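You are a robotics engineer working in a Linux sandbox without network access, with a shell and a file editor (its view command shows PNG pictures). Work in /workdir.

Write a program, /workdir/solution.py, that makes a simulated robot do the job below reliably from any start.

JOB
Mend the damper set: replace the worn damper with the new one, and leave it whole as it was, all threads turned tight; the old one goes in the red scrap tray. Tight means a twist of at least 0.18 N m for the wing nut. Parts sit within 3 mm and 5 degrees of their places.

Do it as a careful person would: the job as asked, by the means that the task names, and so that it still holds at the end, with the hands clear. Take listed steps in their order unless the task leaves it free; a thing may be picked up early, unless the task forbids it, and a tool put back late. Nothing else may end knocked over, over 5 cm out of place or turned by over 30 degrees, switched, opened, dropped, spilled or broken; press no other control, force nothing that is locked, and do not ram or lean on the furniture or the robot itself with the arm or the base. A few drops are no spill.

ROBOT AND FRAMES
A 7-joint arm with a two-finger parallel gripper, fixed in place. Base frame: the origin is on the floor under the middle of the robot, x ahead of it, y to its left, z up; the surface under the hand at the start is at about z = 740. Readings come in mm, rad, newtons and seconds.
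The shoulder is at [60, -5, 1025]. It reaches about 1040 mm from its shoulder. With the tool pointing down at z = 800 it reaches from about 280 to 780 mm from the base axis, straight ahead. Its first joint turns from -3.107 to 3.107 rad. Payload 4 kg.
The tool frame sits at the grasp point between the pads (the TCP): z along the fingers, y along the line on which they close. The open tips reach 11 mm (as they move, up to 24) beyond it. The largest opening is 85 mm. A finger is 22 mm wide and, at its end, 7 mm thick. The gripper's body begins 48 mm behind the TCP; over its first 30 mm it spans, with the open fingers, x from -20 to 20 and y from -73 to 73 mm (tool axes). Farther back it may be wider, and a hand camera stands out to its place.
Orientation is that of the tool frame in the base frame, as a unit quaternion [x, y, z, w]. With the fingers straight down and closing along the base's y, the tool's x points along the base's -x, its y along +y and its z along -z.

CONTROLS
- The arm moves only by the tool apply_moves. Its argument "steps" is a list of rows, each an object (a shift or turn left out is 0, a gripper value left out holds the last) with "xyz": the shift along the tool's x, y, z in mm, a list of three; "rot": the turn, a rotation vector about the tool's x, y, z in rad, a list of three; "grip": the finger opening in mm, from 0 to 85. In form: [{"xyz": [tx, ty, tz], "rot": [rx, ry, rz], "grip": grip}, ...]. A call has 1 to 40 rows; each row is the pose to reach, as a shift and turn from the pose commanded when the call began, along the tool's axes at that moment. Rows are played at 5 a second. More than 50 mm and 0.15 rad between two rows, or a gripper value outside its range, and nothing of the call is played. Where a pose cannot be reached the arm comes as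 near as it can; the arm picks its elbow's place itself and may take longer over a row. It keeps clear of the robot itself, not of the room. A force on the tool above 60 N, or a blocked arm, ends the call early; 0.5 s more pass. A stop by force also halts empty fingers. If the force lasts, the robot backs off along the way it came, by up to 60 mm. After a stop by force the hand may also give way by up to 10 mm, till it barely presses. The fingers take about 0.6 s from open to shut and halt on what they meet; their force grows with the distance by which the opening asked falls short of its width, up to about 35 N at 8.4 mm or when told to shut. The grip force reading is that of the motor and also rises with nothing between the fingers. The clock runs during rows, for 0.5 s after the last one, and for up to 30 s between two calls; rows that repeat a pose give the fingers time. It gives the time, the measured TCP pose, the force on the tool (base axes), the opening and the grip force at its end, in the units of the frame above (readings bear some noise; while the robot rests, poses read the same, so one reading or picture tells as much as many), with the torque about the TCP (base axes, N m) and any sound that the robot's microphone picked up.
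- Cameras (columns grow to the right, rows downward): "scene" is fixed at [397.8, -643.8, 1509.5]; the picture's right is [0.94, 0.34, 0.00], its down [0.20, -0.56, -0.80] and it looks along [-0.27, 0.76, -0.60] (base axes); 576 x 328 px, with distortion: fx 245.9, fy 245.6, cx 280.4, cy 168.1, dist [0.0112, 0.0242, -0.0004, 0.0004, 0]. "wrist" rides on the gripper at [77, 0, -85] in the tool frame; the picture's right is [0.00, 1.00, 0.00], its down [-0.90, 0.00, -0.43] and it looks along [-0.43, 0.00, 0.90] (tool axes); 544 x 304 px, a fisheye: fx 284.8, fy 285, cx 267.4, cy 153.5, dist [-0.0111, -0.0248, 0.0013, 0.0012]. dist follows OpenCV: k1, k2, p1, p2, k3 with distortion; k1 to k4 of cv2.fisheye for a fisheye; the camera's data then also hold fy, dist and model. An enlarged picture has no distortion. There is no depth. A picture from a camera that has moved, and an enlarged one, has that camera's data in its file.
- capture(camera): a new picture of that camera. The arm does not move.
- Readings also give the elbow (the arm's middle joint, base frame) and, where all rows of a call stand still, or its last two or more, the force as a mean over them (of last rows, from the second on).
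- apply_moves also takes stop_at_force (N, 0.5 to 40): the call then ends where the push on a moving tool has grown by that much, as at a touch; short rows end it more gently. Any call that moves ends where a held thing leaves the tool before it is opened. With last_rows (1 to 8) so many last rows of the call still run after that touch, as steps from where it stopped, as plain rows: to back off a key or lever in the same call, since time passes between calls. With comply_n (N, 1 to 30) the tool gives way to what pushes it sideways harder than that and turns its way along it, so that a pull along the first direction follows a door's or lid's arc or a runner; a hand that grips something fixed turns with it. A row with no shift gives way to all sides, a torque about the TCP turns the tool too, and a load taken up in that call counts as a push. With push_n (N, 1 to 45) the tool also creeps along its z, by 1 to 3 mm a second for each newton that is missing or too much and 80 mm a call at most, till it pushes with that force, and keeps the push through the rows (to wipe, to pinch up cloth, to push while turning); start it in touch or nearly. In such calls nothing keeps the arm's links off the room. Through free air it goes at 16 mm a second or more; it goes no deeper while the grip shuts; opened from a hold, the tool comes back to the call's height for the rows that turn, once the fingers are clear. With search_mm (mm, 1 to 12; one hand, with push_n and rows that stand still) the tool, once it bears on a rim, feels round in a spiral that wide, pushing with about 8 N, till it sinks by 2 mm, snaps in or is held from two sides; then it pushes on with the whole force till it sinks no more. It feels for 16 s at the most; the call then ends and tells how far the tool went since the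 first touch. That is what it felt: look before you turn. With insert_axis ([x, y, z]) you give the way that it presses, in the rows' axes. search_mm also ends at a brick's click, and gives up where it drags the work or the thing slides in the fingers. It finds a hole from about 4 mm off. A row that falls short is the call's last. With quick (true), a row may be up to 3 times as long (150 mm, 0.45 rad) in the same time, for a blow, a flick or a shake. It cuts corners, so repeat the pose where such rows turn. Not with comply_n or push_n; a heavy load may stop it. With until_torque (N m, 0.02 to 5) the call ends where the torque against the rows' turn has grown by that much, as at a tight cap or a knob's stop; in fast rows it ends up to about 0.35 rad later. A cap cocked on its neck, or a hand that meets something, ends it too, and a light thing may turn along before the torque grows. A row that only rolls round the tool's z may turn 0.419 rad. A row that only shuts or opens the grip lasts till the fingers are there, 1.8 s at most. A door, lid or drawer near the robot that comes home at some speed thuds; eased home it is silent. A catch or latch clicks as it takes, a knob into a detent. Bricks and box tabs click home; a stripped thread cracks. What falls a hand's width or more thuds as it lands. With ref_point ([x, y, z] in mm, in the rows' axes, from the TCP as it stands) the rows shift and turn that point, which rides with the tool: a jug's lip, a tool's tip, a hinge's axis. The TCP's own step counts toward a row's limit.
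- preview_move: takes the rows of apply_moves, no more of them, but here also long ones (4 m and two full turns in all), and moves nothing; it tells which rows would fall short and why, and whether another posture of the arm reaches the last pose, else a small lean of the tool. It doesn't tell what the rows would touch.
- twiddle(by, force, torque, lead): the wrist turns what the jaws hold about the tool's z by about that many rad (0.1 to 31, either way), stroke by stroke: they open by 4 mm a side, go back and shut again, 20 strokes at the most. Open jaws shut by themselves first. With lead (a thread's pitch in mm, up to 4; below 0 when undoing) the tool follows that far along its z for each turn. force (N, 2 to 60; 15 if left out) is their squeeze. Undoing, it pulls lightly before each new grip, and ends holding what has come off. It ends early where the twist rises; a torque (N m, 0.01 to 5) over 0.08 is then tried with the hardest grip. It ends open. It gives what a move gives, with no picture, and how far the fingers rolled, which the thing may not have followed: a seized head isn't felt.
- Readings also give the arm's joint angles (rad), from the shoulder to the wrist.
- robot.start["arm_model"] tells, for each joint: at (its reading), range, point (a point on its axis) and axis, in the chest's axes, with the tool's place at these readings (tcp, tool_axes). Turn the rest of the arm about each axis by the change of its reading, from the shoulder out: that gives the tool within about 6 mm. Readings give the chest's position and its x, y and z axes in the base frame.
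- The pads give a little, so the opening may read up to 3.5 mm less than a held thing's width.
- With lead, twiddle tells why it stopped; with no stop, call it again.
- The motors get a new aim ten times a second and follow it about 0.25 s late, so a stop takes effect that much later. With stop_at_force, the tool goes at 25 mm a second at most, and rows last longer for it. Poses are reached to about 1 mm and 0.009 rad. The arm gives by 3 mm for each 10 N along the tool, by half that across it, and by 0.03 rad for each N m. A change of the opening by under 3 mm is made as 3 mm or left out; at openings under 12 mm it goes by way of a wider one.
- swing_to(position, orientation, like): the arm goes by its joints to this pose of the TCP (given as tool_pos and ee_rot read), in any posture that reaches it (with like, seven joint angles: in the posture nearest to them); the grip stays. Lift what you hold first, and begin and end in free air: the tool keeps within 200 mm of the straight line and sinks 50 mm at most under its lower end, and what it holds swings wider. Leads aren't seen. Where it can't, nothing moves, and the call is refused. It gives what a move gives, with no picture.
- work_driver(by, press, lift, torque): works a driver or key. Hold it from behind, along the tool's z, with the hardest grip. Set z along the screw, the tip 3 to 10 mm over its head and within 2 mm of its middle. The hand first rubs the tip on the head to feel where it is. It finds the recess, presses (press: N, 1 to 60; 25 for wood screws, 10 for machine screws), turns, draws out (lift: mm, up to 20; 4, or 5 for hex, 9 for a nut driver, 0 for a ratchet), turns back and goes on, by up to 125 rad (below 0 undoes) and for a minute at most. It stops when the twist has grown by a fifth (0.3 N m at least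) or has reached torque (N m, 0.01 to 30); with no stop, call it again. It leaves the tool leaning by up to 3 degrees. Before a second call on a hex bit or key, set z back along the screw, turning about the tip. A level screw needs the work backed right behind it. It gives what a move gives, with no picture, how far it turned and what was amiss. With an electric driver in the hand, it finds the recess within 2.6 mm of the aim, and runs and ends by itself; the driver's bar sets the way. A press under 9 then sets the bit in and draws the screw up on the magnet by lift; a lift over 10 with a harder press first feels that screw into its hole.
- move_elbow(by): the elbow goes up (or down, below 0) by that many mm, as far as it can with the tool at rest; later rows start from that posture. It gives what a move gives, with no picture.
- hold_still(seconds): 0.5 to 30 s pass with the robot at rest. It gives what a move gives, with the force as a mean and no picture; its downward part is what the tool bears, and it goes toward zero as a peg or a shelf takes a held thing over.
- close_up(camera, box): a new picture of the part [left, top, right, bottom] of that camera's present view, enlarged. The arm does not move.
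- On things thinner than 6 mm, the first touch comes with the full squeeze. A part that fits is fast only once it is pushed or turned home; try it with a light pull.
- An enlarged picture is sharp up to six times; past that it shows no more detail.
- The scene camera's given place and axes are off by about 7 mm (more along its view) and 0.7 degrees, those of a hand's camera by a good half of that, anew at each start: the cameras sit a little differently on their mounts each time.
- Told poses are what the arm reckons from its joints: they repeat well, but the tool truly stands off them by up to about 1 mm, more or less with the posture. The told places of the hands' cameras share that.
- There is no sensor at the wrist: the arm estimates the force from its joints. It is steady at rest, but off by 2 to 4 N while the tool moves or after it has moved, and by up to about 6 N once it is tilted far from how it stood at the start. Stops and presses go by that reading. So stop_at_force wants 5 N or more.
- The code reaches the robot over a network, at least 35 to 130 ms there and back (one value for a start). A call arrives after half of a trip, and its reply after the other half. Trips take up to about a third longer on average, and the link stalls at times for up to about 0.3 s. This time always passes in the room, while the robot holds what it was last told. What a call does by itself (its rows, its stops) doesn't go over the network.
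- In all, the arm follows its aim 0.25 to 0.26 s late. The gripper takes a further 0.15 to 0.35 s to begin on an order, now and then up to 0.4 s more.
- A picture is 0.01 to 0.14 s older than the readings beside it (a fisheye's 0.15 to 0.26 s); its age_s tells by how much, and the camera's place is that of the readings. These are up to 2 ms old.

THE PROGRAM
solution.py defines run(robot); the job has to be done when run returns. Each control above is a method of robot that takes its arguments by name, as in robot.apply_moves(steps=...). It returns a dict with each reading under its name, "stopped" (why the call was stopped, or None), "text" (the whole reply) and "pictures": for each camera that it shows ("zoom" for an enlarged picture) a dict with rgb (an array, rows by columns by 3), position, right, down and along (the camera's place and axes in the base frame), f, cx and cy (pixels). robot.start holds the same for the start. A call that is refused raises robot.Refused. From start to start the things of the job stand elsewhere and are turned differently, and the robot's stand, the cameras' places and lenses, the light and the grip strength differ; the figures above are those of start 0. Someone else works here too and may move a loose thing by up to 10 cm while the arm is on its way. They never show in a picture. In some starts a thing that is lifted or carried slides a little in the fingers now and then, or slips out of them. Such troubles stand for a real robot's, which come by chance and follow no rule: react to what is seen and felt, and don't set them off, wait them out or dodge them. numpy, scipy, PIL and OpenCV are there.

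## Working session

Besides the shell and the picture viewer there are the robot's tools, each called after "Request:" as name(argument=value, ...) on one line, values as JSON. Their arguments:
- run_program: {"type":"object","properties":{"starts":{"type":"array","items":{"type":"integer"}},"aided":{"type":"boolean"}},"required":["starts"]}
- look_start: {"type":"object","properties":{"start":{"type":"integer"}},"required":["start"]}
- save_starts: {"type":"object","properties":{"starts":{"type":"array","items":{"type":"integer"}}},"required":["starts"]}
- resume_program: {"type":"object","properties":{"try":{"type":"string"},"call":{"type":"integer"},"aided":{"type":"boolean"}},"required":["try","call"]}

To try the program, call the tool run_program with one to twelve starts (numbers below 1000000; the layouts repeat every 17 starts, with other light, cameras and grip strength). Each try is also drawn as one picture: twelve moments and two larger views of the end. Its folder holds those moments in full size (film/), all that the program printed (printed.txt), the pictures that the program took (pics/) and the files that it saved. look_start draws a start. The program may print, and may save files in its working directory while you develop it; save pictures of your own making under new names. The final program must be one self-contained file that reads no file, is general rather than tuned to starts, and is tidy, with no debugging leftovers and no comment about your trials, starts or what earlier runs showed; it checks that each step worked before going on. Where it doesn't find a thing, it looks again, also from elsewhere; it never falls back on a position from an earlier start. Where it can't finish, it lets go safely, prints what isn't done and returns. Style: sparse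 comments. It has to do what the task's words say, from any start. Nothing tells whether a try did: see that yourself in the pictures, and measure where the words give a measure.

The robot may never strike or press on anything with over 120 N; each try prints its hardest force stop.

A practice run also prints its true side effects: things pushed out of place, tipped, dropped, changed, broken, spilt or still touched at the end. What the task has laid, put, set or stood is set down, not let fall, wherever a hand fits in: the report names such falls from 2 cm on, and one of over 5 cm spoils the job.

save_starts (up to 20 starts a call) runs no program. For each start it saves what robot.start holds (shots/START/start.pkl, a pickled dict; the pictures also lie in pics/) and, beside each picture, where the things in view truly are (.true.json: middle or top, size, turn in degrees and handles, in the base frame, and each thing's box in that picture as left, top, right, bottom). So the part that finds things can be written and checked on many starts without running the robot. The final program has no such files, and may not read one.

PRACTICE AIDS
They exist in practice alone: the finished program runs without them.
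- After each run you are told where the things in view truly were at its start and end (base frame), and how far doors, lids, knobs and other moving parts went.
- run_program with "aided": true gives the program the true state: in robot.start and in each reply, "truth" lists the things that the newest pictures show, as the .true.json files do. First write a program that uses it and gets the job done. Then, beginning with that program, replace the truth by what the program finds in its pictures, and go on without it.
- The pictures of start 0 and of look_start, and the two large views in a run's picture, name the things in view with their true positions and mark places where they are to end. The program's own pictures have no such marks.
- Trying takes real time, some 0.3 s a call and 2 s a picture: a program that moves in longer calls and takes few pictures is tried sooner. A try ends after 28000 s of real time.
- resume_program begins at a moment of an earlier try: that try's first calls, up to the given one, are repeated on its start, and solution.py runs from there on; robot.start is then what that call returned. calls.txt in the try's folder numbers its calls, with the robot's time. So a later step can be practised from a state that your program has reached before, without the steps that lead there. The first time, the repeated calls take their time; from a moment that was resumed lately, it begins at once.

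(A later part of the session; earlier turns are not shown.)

```bash
cd /workdir && ls && wc -l src/*.py && cat build.sh && cat dev/e11.py && cat dev/dbg.py && cat dev/drop.py
```

```text
build.sh
dev
pics
runs
shots
solution.py
src
src_027
src_mid
start0
summ.py
  105 src/a_head.py
  115 src/b_shape.py
  202 src/c_vision.py
  147 src/d_models.py
  202 src/e_find.py
  265 src/f_arm.py
  149 src/g_parts.py
  234 src/h_bench.py
  264 src/i_hands.py
  306 src/j_job.py
 1989 total
#!/bin/sh
cat src/*.py "$@" > solution.py


import glob, random
def run(robot):
    t=robot.start['t']; R,cnt=next((r,c) for r,c,tt in CASES if abs(tt-t)<3)
    job=rejoin(robot,glob.glob(f'/workdir/runs/{R}/state_*_{cnt}.pickle')[0],cnt); arm=job.arm; LIMIT[0]=9000
    part=PART(job); rnd=random.Random(time.time())
    for k in range(LOOPS):
        c0=_cnt[0]
        try: job.attempt(job.fetch,part,tries=7)
        except Trouble as e: print('FAILED',k,e); break
        print(k,_cnt[0]-c0,end=' | '); log('LOOP',k,_cnt[0]-c0)
        if k==LOOPS-1: break
        for _ in range(200):
            p=put(job.bench,vec(rnd.uniform(-230,-170),rnd.uniform(-200,200),rnd.uniform(*HIGH)))
            g=(p,turn(rnd.uniform(*TILT)*turn(rnd.uniform(0,7)*EZ)[:,0])@pointing(rnd.uniform(0,7) if part is not job.rail else job.ahead+PI/2+rnd.uniform(-.4,.4)))
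            if arm.model.ease(g)>.3 and arm.shortfall(g,10)<0 and all(norm(q[0][:2]-p[:2])>90 for s,q in job.others(part)): break
        try:
            arm.go(g); job.let_go(part,arm.held+20); arm.rise(30)
        except Trouble: job.free_hand()
    job.withdraw()


import pickle, json, time, os, sys, traceback, io
np.set_printoptions(suppress=True,precision=2,linewidth=200)
_n=[0]; _log=open('log.txt','w'); _t=[0]; _cnt=[0]; LIMIT=[2600]; _last_truth=[None]; _job=[None]; HOOKS=[]
def log(*a):
    print(f'[{_cnt[0]} {_t[0]:.0f}s]',*a,file=_log); _log.flush()
def caller(k=2,n=3):
    f=sys._getframe(k); names=[]
    while f and len(names)<n:
        if not f.f_code.co_name.startswith(('<','_')): names.append(f.f_code.co_name)
        f=f.f_back
    return '<'.join(names)
_CACHED=('tone','logs','paint','green','lit')
def keep(shot,name):
    _n[0]+=1
    d=dict(shot.__dict__); [d.pop(k,None) for k in _CACHED]; d['mount']=shot.mount.copy(); shot.no=_n[0]
    pickle.dump(d,open(f'{_n[0]:03d}_{name}.pkl','wb'))
    return shot
def state(arm,tag):
    log(tag,'p',arm.pose[0],'err',arm.pose[0]-arm.aim[0],np.degrees(rotvec(arm.pose[1]@arm.aim[1].T)),'F',arm.force,'T',arm.torque,'g',arm.opening,'q',arm.joints,(arm.stopped or '')[:150])
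def ps(P): return f'{P[0].round(1)} up{P[1][2].round(2)} hd{np.degrees(heading(P[1][:,0])):.0f}' if P else 'None'
_fits=[]
def _wrap(obj,name,after):
    get=(lambda: obj[name]) if isinstance(obj,dict) else (lambda: getattr(obj,name))
    f=get()
    def _w(*a,**k):
        r=f(*a,**k); after(r,*a,**k); return r
    _w.__name__=name
    obj.__setitem__(name,_w) if isinstance(obj,dict) else setattr(obj,name,_w)
def _shape_name(s): return next((k for k in('DAMPER','NUT','RAIL','STUD','TRAY') if globals()[k] is s),'SET')
def _fit(r,shots,shape,pose,*a,**k):
    c=caller(2)
    if c.startswith('best_fit'): return
    _fitlog(r,shots,shape,c,pose)
def _fitlog(r,shots,shape,c,pose=None):
    log('  fit',c,_shape_name(shape),[getattr(s,'no',0) for s in shots],round(float(r[1]),2),ps(r[0]),*(('d',(r[0][0]-pose[0]).round(1),np.degrees(rotvec(r[0][1]@pose[1].T)).round(1)) if pose else ()))
    _fits.append((_cnt[0],c,_shape_name(shape),[(getattr(s,'no',0),s.tool) for s in shots],r)); pickle.dump(_fits,open('fits.pickle','wb'))
_wrap(globals(),'fit',_fit)
_wrap(globals(),'best_fit',lambda r,shots,shape,*a,**k:_fitlog(r,shots,shape,'best:'+caller(2)))
_wrap(globals(),'scan',lambda r,shot,*a,**k:log('  scan',caller(2),getattr(shot,'no',0),[(round(float(s),2),p[0][:2].round()) for s,p in r]))
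_wrap(globals(),'likely_poses',lambda r,shape,sense,c,*a,**k:log('  likely',c.round(),round(float(r[1]),2),ps(r[0][0])))
_wrap(Arm,'snap',lambda r,*a,**k:keep(r,caller(2).split('<')[0]))
_wrap(Arm,'lower',lambda r,arm,*a,**k:state(arm,f'lower {caller(2)} left {r:.1f}'))
_wrap(Arm,'swing',lambda r,arm,*a,**k:state(arm,f'SWING {caller(2)}'))
_wrap(Arm,'spin',lambda r,arm,*a,**k:state(arm,f'spin {a[0]:.2f} {r:.2f}'))
_wrap(Arm,'grip',lambda r,arm,*a,**k:a[0]==0 and state(arm,'shut'))
_wrap(Arm,'go',lambda r,arm,*a,**k:(abs(arm.joints[2])>.7 or norm(arm.pose[0]-arm.aim[0])>1.5) and state(arm,'go '+caller(2)))
_wrap(Bench,'free_spot',lambda r,b,part,*a,**k:log('spot',part.name,r.round(),put(inverse(b.bench),r).round()))
_wrap(Bench,'looks_bare',lambda r,b,part,spot:r or log('NOT BARE',spot.round()))
_wrap(Handling,'let_go',lambda r,b,part,*a,**k:log('let go',part.name,ps(part.pose)))
_wrap(Handling,'find',lambda r,b,part:(log('found',part.name,ps(part.pose)),truth_log(b,'',(part.name,'damper '+part.name))))
_wrap(Handling,'locate',lambda r,b,part:log('LOCATED',part.name,ps(r and r[0])))
_wrap(Handling,'way_to_lay',lambda r,b,part,*a:log('way',part.name,ps(r),'tool z',chain(r,inverse(part.grip))[1][:,2].round(2)))
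_wrap(Handling,'hold',lambda r,b,part,w:log('hold',caller(2),part.name,w,'tool z',b.arm.pose[1][:,2].round(2)))
_wrap(Job,'rail_seated',lambda r,b:log('rail seated',r))
_wrap(Job,'seated',lambda r,b,pose:log('seated',r,*(x.round(3) for x in (lambda q:(q[0],rotvec(q[1])))(chain(inverse(chain(b.frame,SLOTS[b.slot])),pose)))))
_read=Arm.read
def _r(self,reply):
    _read(self,reply); _t[0]=reply['t']
    if reply.get('sound') or 'ound' in reply.get('text','') and 'round' not in reply.get('text',''): log('SOUND',reply.get('sound'),reply['text'][-300:])
    if reply['stopped'] and 'push on the tool' not in reply['stopped']: log('STOP',caller(2),reply['stopped'][:200])
Arm.read=_r
_ti=Trouble.__init__
def _tinit(self,*a): _ti(self,*a); log('TROUBLE',caller(2,4),*a)
Trouble.__init__=_tinit
class Counted:
    def __init__(s,r): s.__dict__['r']=r
    def __getattr__(s,k):
        v=getattr(s.r,k)
        if k in('start','Refused'): return v
        def f(**kw):
            if _cnt[0]>LIMIT[0]: raise RuntimeError('too many calls')
            for h in HOOKS: h(k,kw)
            try: r=v(**kw)
            except s.r.Refused as e:
                log('REFUSED',k,str(e)[:160]); raise
            _cnt[0]+=1
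            if r.get('truth') and r.get('pictures'): _last_truth[0]=r['truth']
            return r
        return f
class _P(pickle.Pickler):
    def persistent_id(s,o):
        if isinstance(o,type) and globals().get(o.__name__) is o and o.__module__==Shape.__module__: return o.__name__
        if isinstance(o,Shape) and _shape_name(o)!='SET': return _shape_name(o)
        if isinstance(o,Counted): return 'robot'
Shot.__getstate__=lambda s:{k:v for k,v in s.__dict__.items() if k not in _CACHED or caller(1,1)!='save'}
def save(job,tag):
    _P(open(f'state_{tag}_{_cnt[0]}.pickle','wb')).dump(job); log('SAVED',tag)
def restore(robot,f):
    class U(pickle.Unpickler):
        def persistent_load(s,n): return robot if n=='robot' else globals()[n]
    job=U(open(f,'rb')).load()
    _cnt[0]=int(f.split('_')[-1].split('.')[0]); _job[0]=job
    return job
def truth_log(job,tag,names):
    for t in _last_truth[0] or []:
        if t['name'] in names: log('  TRUE',tag,t['name'],t.get('centre'),t.get('yaw'),t.get('tilt'))
_wrap(Job,'see_in_slot',lambda r,j:truth_log(j,'slot',('new damper','worn damper')))
_wrap(Arm,'grip',lambda r,arm,*a,**k:caller(2).startswith('screw_down') and log('  opened',arm.torque[2]))
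_att=Handling.attempt
STEP=[None]
def _attempt(self,step,*a,**k):
    _job[0]=self; top=not k
    if top: STEP[0]=step.__name__+''.join(map(str,a))
    log('STEP',step.__name__,[getattr(x,'name',x) for x in a]); r=_att(self,step,*a,**k)
    if top: save(self,STEP[0])
    return r
Handling.attempt=_attempt
_run=run
def run(robot): _run(Counted(robot))
_wrap(Shot,'colour',lambda r,s,name,p:caller(2).startswith(('worn_out','see_in_slot')) and log('  colour',name,round(float(r.mean()),2)))

_wrap(Handling,'best_shove',lambda r,b,part,*a:log('SHOVE',part.name,r[0],r[1] and (ps(r[1][0]),r[1][1][0]-r[1][0][0])))
def upgrade(job):
    job.arm.barred=getattr(job.arm,"barred",[])
    job.parts=(*job.nuts,job.rail,job.new,job.worn)
    for p in job.parts:
        if not hasattr(p,'first'): p.first=next((q for s,q in job.marks if s is p.shape),None)
    if hasattr(job,'marks'):
        job.rail.first=raised(job.frame,RAIL_SEAT) if not job.rail_on else None
        job.worn.first=chain(job.frame,SLOTS[job.slot]) if job.worn.pose else None
        for i,n in enumerate(job.nuts): n.first=n.pose and job.stud(i,RAIL_TOP)
    return job
def rejoin(robot,f,cnt):
    job=upgrade(restore(Counted(robot),f)); st=dict(robot.start); st.setdefault('stopped',None)
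    job.arm.read(st); job.arm.aim=job.arm.pose; _cnt[0]=cnt; return job


import random
random.seed(int(time.time()*1000))
DROPS=random.sample(['nut_off0','nut_off1','rail_off','worn_out','worn_out','new_in','new_in','rail_back','nut_on0','nut_on1'],3)
log('DROPS',DROPS)
def _drop(k,kw):
    job=_job[0]
    if k!='apply_moves' or not job or STEP[0] not in DROPS or not job.holding or not job.arm.held or len(kw)>1: return
    arm=job.arm; part=job.holding
    if 'xyz' not in kw['steps'][0] or caller(3,2).startswith(('spin','play<line<is_thr','play<line<settle')) or 'is_threaded' in caller(3,5) or 'settle' in caller(3,5): return
    for i,row in enumerate(kw['steps']):
        P=chain(chain(arm.aim,(vec(*row['xyz']),turn(row['rot']))),part.grip)
        q=put(inverse(job.frame),put(P,part.shape.middle))
        near=(abs(q[:2])<[130,165]).all() or part is job.worn
        if near and random.random()<(0.04 if part is job.worn else 0.05 if part is job.rail else .12):
            DROPS.remove(STEP[0]); r=arm.robot.r
            r.apply_moves(steps=kw['steps'][:i+1]); r.apply_moves(steps=[{'grip':min(85,arm.held+14)}]); r.hold_still(seconds=1)
            arm.read(r.apply_moves(steps=[{'grip':0}])); arm.aim=arm.pose; _cnt[0]+=4
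            log('DROP',STEP[0],part.name,q.round(),arm.opening,caller(3,6)); arm.check_hold()
            log('NOT DROPPED'); raise Trouble('x')
HOOKS.append(_drop)
```

```bash
cd /workdir && cat src/a_head.py src/b_shape.py src/c_vision.py src/d_models.py
```

```text
"""Replaces the worn damper of the damper set.

Lengths are in mm, angles in rad. A pose is a pair (position, rotation matrix).
"""
from contextlib import suppress
from copy import copy
from functools import cached_property, lru_cache, partial

import cv2
import numpy as np
from scipy import ndimage
from scipy.optimize import least_squares
from scipy.spatial import KDTree
from scipy.spatial.transform import Rotation

PI = np.pi
EX, EY, EZ = np.eye(3)
TABLE = 740.0


class Trouble(Exception):
    """A step that cannot be finished."""


def vec(*v):
    return np.array(v, float)


def norm(v):
    return np.linalg.norm(v, axis=-1)


def unit(v):
    return v / np.maximum(norm(v), 1e-9)[..., None]


def turn(w):
    return cv2.Rodrigues(np.asarray(w, float))[0]


def rotvec(R):
    return Rotation.from_matrix(R).as_rotvec()


def wrap(a, period=2 * PI):
    return (a + period / 2) % period - period / 2


def ramp(x, lo, hi):
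    return np.clip((x - lo) / (hi - lo), 0, 1)


def heading(v):
    return float(np.arctan2(v[1], v[0]))


def put(pose, points):
    return points @ pose[1].T + pose[0]


def chain(a, b):
    return put(a, b[0]), a[1] @ b[1]


def inverse(pose):
    return -pose[0] @ pose[1], pose[1].T


def nudge(pose, x):
    return pose[0] + x[:3], turn(x[3:6]) @ pose[1]


def raised(pose, dz):
    return pose[0] + dz * EZ, pose[1]


def level(x, y, yaw=0.0, height=0.0):
    return vec(x, y, TABLE + height), turn(yaw * EZ)


def swivel(pose, point, w):
    """The pose turned by w, in its own axes, about one of its points."""
    return chain(pose, (point - turn(w) @ point, turn(w)))


def stepwise(start, goal, step, angle):
    (p, R), w = start, rotvec(goal[1] @ start[1].T)
    n = int(max(norm(goal[0] - p) / step, norm(w) / angle)) + 1
    return [(p + (goal[0] - p) * k / n, turn(w * k / n) @ R) for k in range(1, n + 1)]


def cheapest(options):
    """The (cost, choice) that costs least; the choice is None where all are out of the question."""
    return min([(np.inf, None), *options], key=lambda option: option[0])


def lattice(*axes):
    return np.stack(np.meshgrid(*axes, indexing="ij"), -1).reshape(-1, len(axes)).astype(float)


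def pointing(yaw, tilt=0.0):
    """Tool axes with the camera on the side `yaw`; a tilt swings the fingers that way and lifts the camera."""
    return turn(yaw * EZ) @ turn(-tilt * EY) @ np.diag([1.0, -1.0, -1.0])


# ---------------------------------------------------------------- shapes

class Shape:
    """A union of convex prisms, with samples along the edges that show in pictures."""

    def __init__(self, step=2.0, most=100):
        self.step, self.most = step, most
        self.solids = []
        self.rows = []

    def _edge(self, points, tangent, n1, n2, radius=0.0, outline=False):
        for p, t in zip(points, np.broadcast_to(tangent, points.shape)):
            self.rows.append(np.r_[p, t, n1, n2, radius, outline])

    def _spread(self, a, b):
        n = np.clip(int(norm(b - a) / self.step + 0.37), 1, self.most)
        return a + np.outer((np.arange(n) + 0.5) / n, b - a)

    def prism(self, polygon, lo, hi, axes=np.eye(3), origin=0.0, edges=True, rounded=()):
        """A counter-clockwise polygon in the first two axes, drawn out along the third."""
        polygon = np.array(polygon, float)
        low, high = (np.c_[polygon, np.full(len(polygon), w)] @ axes + origin for w in (lo, hi))
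        side = unit(np.roll(polygon, -1, 0) - polygon)
        out = np.c_[side[:, 1], -side[:, 0], 0 * side[:, 0]] @ axes
        normals = np.vstack([out, -axes[2], axes[2]])
        offsets = (normals * np.vstack([low, low[0], high[0]])).sum(1)
        self.solids.append((normals, offsets, np.vstack([low, high])))
        for i in range(len(polygon) if edges else 0):
            j = (i + 1) % len(polygon)
            for ring, cap in ((low, -axes[2]), (high, axes[2])):
                self._edge(self._spread(ring[i], ring[j]), unit(ring[j] - ring[i]), out[i], cap)
            self._edge(self._spread(low[i], high[i]), axes[2], out[i - 1], out[i], outline=i in rounded)

    def box(self, x, y, z, edges=True):
        self.prism([(x[0], y[0]), (x[1], y[0]), (x[1], y[1]), (x[0], y[1])], *z, edges=edges)

    def rod(self, a, b, radius, edges=True):
        a, b = vec(*a), vec(*b)
        w = unit(b - a)
        u = unit(np.cross(w, np.eye(3)[np.argmin(abs(w))]))
        angles = np.arange(10) * PI / 5
        circle = radius * np.c_[np.cos(angles), np.sin(angles)]
        self.prism(circle, 0, norm(b - a), np.array([u, np.cross(w, u), w]), a, edges=False)
        for r in (radius, -radius) if edges else ():
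            self._edge(self._spread(a, b), w, 0 * w, 0 * w, r)

    def ring(self, centre, radius, facing=1, wall=0):
        """A level circle; wall is +1 for the rim of a rod, -1 for the rim of a hole."""
        for a in np.linspace(0, 2 * PI, max(16, int(2 * PI * radius / self.step + 0.37)), endpoint=False):
            out = vec(np.cos(a), np.sin(a), 0)
            self._edge((centre + radius * out)[None], np.cross(EZ, out), facing * EZ, out if wall > 0 else facing * EZ)

    def knob(self, centre, radius, count):
        """The outline of an upright rod's round end, counted several times."""
        for tangent in (EX, -EX, EY, -EY):
            self._edge(np.tile(centre, (count, 1)), tangent, 0 * EZ, 0 * EZ, radius)

    def add(self, other, pose, edges=True):
        p, R = pose
        for normals, offsets, corners in other.solids:
            self.solids.append((normals @ R.T, offsets + normals @ R.T @ p, put(pose, corners)))
        for row in other.rows if edges else ():
            self.rows.append(np.r_[put(pose, row[:3]), (row[3:12].reshape(3, 3) @ R.T).ravel(), row[12:]])
        return self

    def done(self):
        rows = np.array(self.rows).reshape(-1, 14)
        self.points, self.tangents, self.n1, self.n2 = (rows[:, i:i + 3] for i in (0, 3, 6, 9))
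        self.radii, self.outline = rows[:, 12], rows[:, 13] > 0
        self.corners = np.vstack([solid[2] for solid in self.solids])
        return self

    def samples(self, eye, which=slice(None)):
        points = self.points[which]
        return points + self.radii[which, None] * unit(np.cross(self.tangents[which], points - eye))

    def facing(self, eye):
        view = unit(eye - self.points)
        a, b = (view * self.n1).sum(1), (view * self.n2).sum(1)
        crease = np.where(self.outline, a * b < 0, np.maximum(a, b) > 0.06)
        return np.where(self.radii != 0, abs((view * self.tangents).sum(1)) < 0.97, crease)

    def hides(self, eye, points, grow=-0.12):
        hidden = np.zeros(len(points), bool)
        rays = points - eye
        for normals, offsets, _ in self.solids:
            rate = rays @ normals.T
            t = (offsets + grow - normals @ eye) / np.where(abs(rate) < 1e-9, 1e-9, rate)
            inward = rate <= -1e-9
            hidden |= np.where(inward, t, 0).max(1) < np.where(inward, 1, t).min(1).clip(None, 1)
        return hidden

    def gap(self, points):
        """A lower bound on each point's distance from the shape; negative inside."""
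        return np.min([(points @ normals.T - offsets).max(1) for normals, offsets, _ in self.solids], 0)

    def scatter(self, nearest, farthest):
        """Random points within that range of distances from the shape."""
        points = np.random.default_rng(0).uniform(self.corners.min(0) - 7, self.corners.max(0) + 7, (20000, 3))
        gap = self.gap(points)
        return points[(gap > nearest) & (gap < farthest)]

    @cached_property
    def body(self):
        return self.scatter(-np.inf, 0)

    @cached_property
    def middle(self):
        return self.body.mean(0)

    @cached_property
    def radius(self):
        return norm(self.corners - self.middle).max()


# ---------------------------------------------------------------- pictures

CAMERA_AXES = np.array([[0, 1, 0], [-0.9026, 0, -0.4305], [-0.4305, 0, 0.9026]]).T
CAMERA_AXES = Rotation.from_matrix(CAMERA_AXES).as_matrix()
CAMERA_PLACE = vec(77, 0, -84)
MOUNT_SPREAD = vec(4, 4, 4, 0.008, 0.008, 0.008, 0.003)


class Shot:
    """A picture with its camera. A hand camera's mount is corrected by the shared array `mount`."""

    def __init__(self, picture, tool_pos=None, opening=85.0, mount=None, table=None):
        self.rgb = picture["rgb"]
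        self.size = vec(*self.rgb.shape[1::-1])
        self.focal = vec(picture["f"], picture.get("fy", picture["f"]))
        self.centre = vec(picture["cx"], picture["cy"])
        self.lens, self.dist = picture.get("model"), picture.get("dist")
        axes = Rotation.from_matrix(np.array([picture[k] for k in ("right", "down", "along")]).T).as_matrix()
        self.fixed = vec(*picture["position"]), axes
        self.tool = None if tool_pos is None else (vec(*tool_pos), axes @ CAMERA_AXES.T)
        self.opening = round(opening)
        self.mount = np.zeros(7) if mount is None else mount
        self.table = self.table_colour() if table is None else table

    @cached_property
    def tone(self):
        return cv2.GaussianBlur(np.sqrt(self.rgb.astype(np.float32) + 6) * 16, (0, 0), 0.8)

    @cached_property
    def logs(self):
        r, g, b = cv2.split(np.log(cv2.GaussianBlur(self.rgb.astype(np.float32), (0, 0), 0.7) + 8))
        return np.dstack([r - g, b - g, (r + g + b) / 3])

    def table_colour(self):
        points = lattice(np.arange(-900, 900, 15), np.arange(-900, 900, 15), [TABLE])
        seen = lookup(self.logs, self.project(points[self.sees(points)]))
        return np.median(seen[seen[:, 0] < np.percentile(seen[:, 0], 10) + 0.05], 0)

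    @cached_property
    def paint(self):
        """How well each pixel suits each colour, judged against the green of the table."""
        red, blue, light = cv2.split(self.logs - self.table)
        glare = ramp(np.float32(self.rgb.min(2)), 225, 245)
        grey = ramp(red, 0.09, 0.16) * ramp(red, 0.34, 0.28) * ramp(blue, -0.06, -0.01)
        return dict(green=ramp(abs(red), 0.15, 0.08), other=ramp(abs(red), 0.08, 0.15),
                    white=np.maximum(grey * ramp(blue, 0.2, 0.14) * ramp(light, -0.15, 0.15), glare),
                    gold=ramp(red, 0.15, 0.25) * ramp(blue, -0.16, -0.3), red=ramp(red, 0.6, 0.8),
                    felt=ramp(red, -0.15, -0.35))

    @cached_property
    def green(self):
        return cv2.erode(cv2.medianBlur(np.float32(self.paint["green"] > 0.5), 3), np.ones((3, 3)))

    @cached_property
    def lit(self):
        return np.float32(self.logs[..., 2] > np.median(self.logs[self.green > 0, 2]) - 0.25)

    def camera(self, mount=None, tool=None):
        if self.tool is None:
            return self.fixed
        mount = self.mount if mount is None else mount
        return chain(tool or self.tool, nudge((CAMERA_PLACE, CAMERA_AXES), mount))

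    @property
    def eye(self):
        return self.camera()[0]

    def project(self, points, mount=None, tool=None):
        eye, axes = self.camera(mount, tool)
        local = (points - eye) @ axes
        flat = local[..., :2] / np.maximum(local[..., 2:], 1e-3)
        if self.lens:
            r = np.maximum(norm(flat), 1e-9)[..., None]
            k = self.dist
            if self.lens == "fisheye":
                a = np.arctan(r)
                flat = flat * a / r * (1 + a ** 2 * (k[0] + a ** 2 * (k[1] + a ** 2 * (k[2] + a ** 2 * k[3]))))
            else:
                flat = flat * (1 + k[0] * r ** 2 + k[1] * r ** 4)
        return self.centre + flat * self.focal * (1 + (self.mount if mount is None else mount)[6])

    def from_tool(self):
        """The same picture, with the tool's frame as its world."""
        shot = copy(self)
        shot.tool = np.zeros(3), np.eye(3)
        return shot

    def colour(self, name, points):
        return lookup(self.paint[name], self.project(points)) * self.sees(points)

    def inside(self, uv, margin=2):
        return ((uv > margin) & (uv < self.size - 1 - margin)).all(-1)

    def sees(self, points, margin=2):
        """Which points are in the picture and not behind the fingers."""
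        flat = points.reshape(-1, 3)
        seen = self.inside(self.project(flat), margin)
        if self.tool is not None:
            back = inverse(self.tool)
            seen[seen] = ~fingers(self.opening).hides(put(back, self.eye), put(back, flat[seen]), 1.0)
        return seen.reshape(points.shape[:-1])


def lookup(image, uv):
    flat = uv.reshape(-1, 2).astype(np.float32)
    count = len(flat)
    grid = np.resize(flat, (count // 1024 + 1, 1024, 2)) if count else np.zeros((1, 1024, 2), np.float32)
    values = cv2.remap(image, grid, None, cv2.INTER_LINEAR, borderMode=cv2.BORDER_REPLICATE)
    return values.reshape((-1,) + image.shape[2:])[:count].reshape(uv.shape[:-1] + image.shape[2:])


def visible_edges(shot, shape, pose, others=()):
    """The edge samples in sight, and how many to judge by, so that a pose buried in other things cannot score."""
    eye = put(inverse(pose), shot.eye)
    which = np.flatnonzero(shape.facing(eye))
    which = which[shot.sees(put(pose, shape.samples(eye, which)), 4)]
    local = shape.samples(eye, which)
    hidden = shape.hides(eye, local)
    in_the_open = (~hidden).sum()
    for other, other_pose in others:
        back = inverse(other_pose)
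        hidden |= other.hides(put(back, shot.eye), put(back, put(pose, local)), 0.5)
    return which[~hidden], local[~hidden], max((~hidden).sum(), 0.4 * in_the_open)


def match_edges(shot, shape, pose, reach, others=()):
    """Finds each visible edge sample in the picture, within about `reach` mm of where it should be."""
    which, local, tried = visible_edges(shot, shape, pose, others)
    points = put(pose, local)
    uv = shot.project(points)
    along = unit(shot.project(points + 0.1 * shape.tangents[which] @ pose[1].T) - uv)
    across = along[:, ::-1] * [1, -1]
    scale = shot.focal[0] / norm(points - shot.eye)
    sigma = np.maximum(reach * scale / 2, 0.9)
    span = int(2.5 * sigma.max(initial=1)) + 3
    steps = np.arange(-span, span + 1)
    line = uv[:, None] + steps[:, None] * across[:, None]
    smear = np.clip(0.25 * scale, 0.7, 2.0)[:, None, None] * along[:, None]
    profile = np.mean([lookup(shot.tone, line + k * smear) for k in range(-2, 3)], 0)
    slope = norm(np.gradient(profile, axis=1))
    middle = slope[:, 1:-1]
    peak = (middle >= slope[:, :-2]) & (middle > slope[:, 2:]) & (middle > 2.5)
    merit = peak * np.minimum(middle, 20) * np.exp(-0.5 * (steps[1:-1] / sigma[:, None]) ** 2)
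    best, rows = merit.argmax(1), np.arange(len(uv))
    a, b, c = (slope[rows, best + k] for k in range(3))
    shift = steps[best + 1] + 0.5 * (a - c) / np.minimum(a - 2 * b + c, -1e-6)
    found = (merit[rows, best] > 0) & (abs(shift) < 2.5 * sigma)
    return dict(which=which[found], local=local[found], uv=(uv + shift[:, None] * across)[found],
                across=across[found], weight=np.minimum(b / 10, 1)[found], sigma=sigma[found],
                scale=scale[found], shift=shift[found], tried=tried)


def agreement(matches):
    """The share of edge samples that have an edge right where they should."""
    close = sum((abs(m["shift"]) < np.maximum(0.25 * m["scale"], 0.8)).sum() for m in matches)
    return close / max(sum(m["tried"] for m in matches), 20)


def fit(shots, shape, pose, spread, reaches, others=(), calibrate=False, play=0.25):
    """Aligns a shape with the edges in the shots and returns its pose and their agreement.

    spread is how far the pose may be off (3 shifts, 3 turns); play is the arm's error from shot to shot.
    """
    mount = shots[0].mount
    wobble = np.tile(vec(1, 1, 1, 0.002, 0.002, 0.002) * (play if len(shots) > 1 else 1e-4), len(shots))
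    prior = np.r_[spread, MOUNT_SPREAD if calibrate else np.full(7, 1e-6), wobble]
    x = np.zeros(len(prior))
    x[6:13] = mount
    aim = np.zeros(len(prior))
    aim[6:13] = 0 if calibrate else mount
    tools = [shot.tool for shot in shots]

    def residual(i, m, y):
        tool = tools[i] and nudge(tools[i], y[13 + 6 * i:])
        uv = shots[i].project(put(nudge(pose, y), m["local"]), y[6:13], tool)
        return ((uv - m["uv"]) * m["across"]).sum(1)

    def match(reach):
        for i, shot in enumerate(shots):
            shot.tool = tools[i] and nudge(tools[i], x[13 + 6 * i:])
        return [match_edges(shot, shape, nudge(pose, x), reach, others) for shot in shots]

    for reach in reaches:
        matches = match(reach)
        for _ in range(3):
            H, g = np.diag(prior ** -2.0), (x - aim) / prior ** 2
            for i, m in enumerate(matches):
                free = np.r_[0:13 if calibrate else 6, 13 + 6 * i:19 + 6 * i]
                r = residual(i, m, x)
                J = np.array([residual(i, m, x + 1e-5 * (np.arange(len(x)) == k)) - r for k in free]).T / 1e-5
                w = m["weight"] / (1 + (r / (0.6 * m["sigma"])) ** 2) / (1.5 * m["sigma"]) ** 2
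                H[np.ix_(free, free)] += J.T @ (w[:, None] * J)
                g[free] += J.T @ (w * r)
            x -= np.linalg.solve(H, g)
        if calibrate:
            mount[:] = x[6:13]
    score = agreement(match(0.3))
    for shot, tool in zip(shots, tools):
        shot.tool = tool
    return nudge(pose, x), score


# ---------------------------------------------------------------- the parts
# The set's frame lies on the table under the rail's middle, with y along the rail.
# A damper's frame lies between the ends of its head, z up, with the wire on its -y side.

SIDE_VIEW, END_VIEW = np.array([EX, EZ, -EY]), np.array([EY, EZ, EX])
SLOTS = [(vec(0, -68.6 + 29 * i, 84.6), np.eye(3)) for i in range(6)]
WIRE_END = vec(0, -13.5, -56.4)
GUIDE_TOP, STRING_TOP, RAIL_SEAT, RAIL_TOP, STUD_TOP, STUD_Y = 57.5, 74.3, 100.0, 116.0, 122.0, 108.0
TRAY_FLOOR, THREAD_PITCH = 4.0, 1.0


def damper_shape(step):
    shape = Shape(step)
    outline = [(-27, -3.4), (27, -3.4), (27, 3.5), (19.7, 8.9), (7.9, 11.2), (-7.9, 11.2), (-19.7, 8.9), (-27, 3.5)]
    shape.prism(outline, -5.7, 5.7, SIDE_VIEW, rounded=(3, 4, 5, 6))
    for x in ((7.9, 26.9), (-26.9, -7.9)):
        shape.prism([(-5.7, -3.4), (-5.7, -5.4), (-0.9, -17.4), (0.9, -17.4), (5.7, -5.4), (5.7, -3.4)], *x, END_VIEW)
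    shape.rod((0, -5.7, 3.9), (0, -11.5, 3.9), 1.1)
    shape.rod((0, -11.5, 3.9), (0, -13.5, 1.9), 1.1, False)
    shape.rod((0, -13.5, 1.9), WIRE_END, 1.1)
    shape.knob(WIRE_END, 1.1, int(12 / step ** 2))
    return shape.done()


def nut_shape():
    shape = Shape(0.8)
    shape.rod((0, 0, 0), (0, 0, 9), 7)
    for z, facing in ((9, 1), (0, -1)):
        shape.ring(z * EZ, 7, facing, wall=1)
        shape.ring(z * EZ, 3.13, facing)
    for s in (1, -1):
        shape.prism([(7, 0), (16, 8.9), (15.6, 17.9), (9.1, 17.9), (5.2, 9)], -1.57, 1.57, SIDE_VIEW * [[s], [1], [s]])
    return shape.done()


def rail_shape():
    shape = Shape(1.2, 18)
    shape.box((-8.9, 8.9), (-120.9, 120.9), (4.1, 16))
    shape.box((-8, 8), (-89.5, 89.5), (0, 4.1), False)
    shape.step = 0.7
    for y in (STUD_Y, -STUD_Y):
        shape.ring(vec(0, y, 16), 3.4)
        shape.ring(vec(0, y, 4.1), 3.4, -1)
    return shape.done()


def frame_shape(fine=True):
    shape = Shape(4.0)
    shape.box((-103, 103), (-135, 135), (0, 12.3))
    shape.box((-11, 11), (-99.5, 99.5), (44.5, GUIDE_TOP), fine)
    for s in (1, -1):
        shape.box(sorted((s * 78.8, s * 100)), (-104, 104), (12.3, 67.8))
        shape.rod((0, s * STUD_Y, 12.3), (0, s * STUD_Y, 104), 6.9)
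        shape.rod((0, s * STUD_Y, 104), (0, s * STUD_Y, STUD_TOP - 2), 2.85, fine)
        shape.rod((0, s * STUD_Y, STUD_TOP - 2), (0, s * STUD_Y, STUD_TOP), 1.95, False)
        if fine:
            shape.ring(vec(0, s * STUD_Y, 104), 6.9, wall=1)
            shape.ring(vec(0, s * STUD_Y, STUD_TOP), 1.95, wall=1)
    for (_, y, _), _ in SLOTS if fine else ():
        shape.ring(vec(0, y + WIRE_END[1], GUIDE_TOP), 5.15)
        for side in (y - 4.5, y + 4.5):
            shape.rod((-91, side, 72.9), (91, side, 72.9), 1.4)
            for x in (-94.3, 94.3):
                shape.rod((x, side, 67.8), (x, side, 79), 2.6)
                shape.ring(vec(x, side, 79), 2.6, wall=1)
    return shape


@lru_cache(None)
def set_shape(slots, rail, fine=True):
    shape, damper = frame_shape(fine), damper_shape(4.0)
    for i in slots:
        shape.add(damper, SLOTS[i], fine)
    if rail:
        shape.add(RAIL, (RAIL_SEAT * EZ, np.eye(3)))
    return shape.done()


def stud_shape():
    shape = Shape(0.4)
    shape.rod((0, 0, RAIL_TOP - STUD_TOP), (0, 0, -2), 2.85)
    shape.rod((0, 0, -2), (0, 0, 0), 1.95, False)
    shape.ring(0 * EZ, 1.95, wall=1)
    return shape.done()


@lru_cache(None)
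def bulk_shape(rail, nuts):
    """Bounds of the whole set as seen from above, for keeping the hand off it."""
    boxes = [((-103, 103), (-135, 135), 12.3), ((-91, 91), (-75, 83), STRING_TOP), ((-11, 11), (-100, 100), GUIDE_TOP),
             ((-27, 27), (-84, 83), 96)]
    for s, nut in zip((-1, 1), nuts):
        boxes += [((78 * s, 100 * s), (-104, 104), 68), ((91 * s, 97 * s), (-76, 84), 79),
                  ((-7, 7), (101 * s, 115 * s), 104), ((-4, 4), (104 * s, 112 * s), STUD_TOP)]
        boxes += [((-9, 9), (0, 121 * s), RAIL_TOP)] * rail + [((-16, 16), (92 * s, 124 * s), 134)] * nut
    shape = Shape()
    for x, y, top in boxes:
        shape.box(sorted(x), sorted(y), (0, top), False)
    return shape.done()


def tray_shape():
    shape = Shape()
    shape.box((-65, 65), (-75, 75), (0, TRAY_FLOOR), False)
    for s in (1, -1):
        shape.box(sorted((s * 58, s * 67)), (-77, 77), (0, 26), False)
        shape.box((-67, 67), sorted((s * 68, s * 77)), (0, 26), False)
    return shape.done()


def tip_reach(opening):
    return np.interp(opening, [0, 14, 30, 44, 54, 70, 85], [24, 24, 23.2, 21.6, 19.8, 16, 11])


@lru_cache(None)
def fingers(opening):
    """Generous bounds of what the fingers hide from the hand camera."""
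    shape, tip, h = Shape(), tip_reach(opening), opening / 2
    for s in (1, -1):
        shape.box((-11, 11), sorted((s * (h + 0.3), s * (h + 8))), (tip - 38, tip), False)
        shape.box((-8, 8), sorted((s * (h + 7), s * (h + 17))), (tip - 38, tip - 3), False)
        shape.box((-19, 19), sorted((s * max(h - 30, 0), s * (h + 42))), (-70, tip - 40), False)
    return shape.done()


@lru_cache(None)
def hand_points(opening):
    """Points on the outside of the hand, its camera and the wrist, in the tool's frame."""
    tip, h = tip_reach(opening), opening / 2
    knuckle = max(65, h + 32)
    rings = (43, -85), (43, -105), (43, -130), (43, -170), (43, -220), (65, -270), (72, -310), (65, -350), (30, -380)
    side = np.vstack([lattice(np.linspace(-11, 11, 12), [h + 0.5], [tip]),
                      lattice([-11, 0, 11], [h + 0.5, h + 7.5], tip - vec(0, 3, 6, 12, 20, 29, 38)),
                      lattice([-8, 0, 8], [h + 16], tip - vec(11, 20, 29)),
                      lattice([-14, 0, 14], [h + 8, h + 19, h + 30], tip - vec(38, 52)),
                      lattice([-20, -7, 7, 20], np.linspace(0, knuckle, 7), [-48]),
                      lattice([-20, -7, 7, 20], [knuckle], [-60, -72, -84]),
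                      lattice([-58, -47], [0, 12, 24], [-80, -100, -120]),
                      lattice([80], [0, 22, 45], [-130, -155]),
                      [(x, y, z) for x, z in ((67, -91), (78, -86), (88, -81), (93, -92), (98, -104)) for y in (0, 7, 14)],
                      [(r * np.cos(a), r * np.sin(a), z) for a in np.linspace(0, PI, 10) for r, z in rings]])
    return np.vstack([side, side * [1, -1, 1]])


DAMPER, NUT, RAIL, STUD, TRAY = damper_shape(1.2), nut_shape(), rail_shape(), stud_shape(), tray_shape()
```

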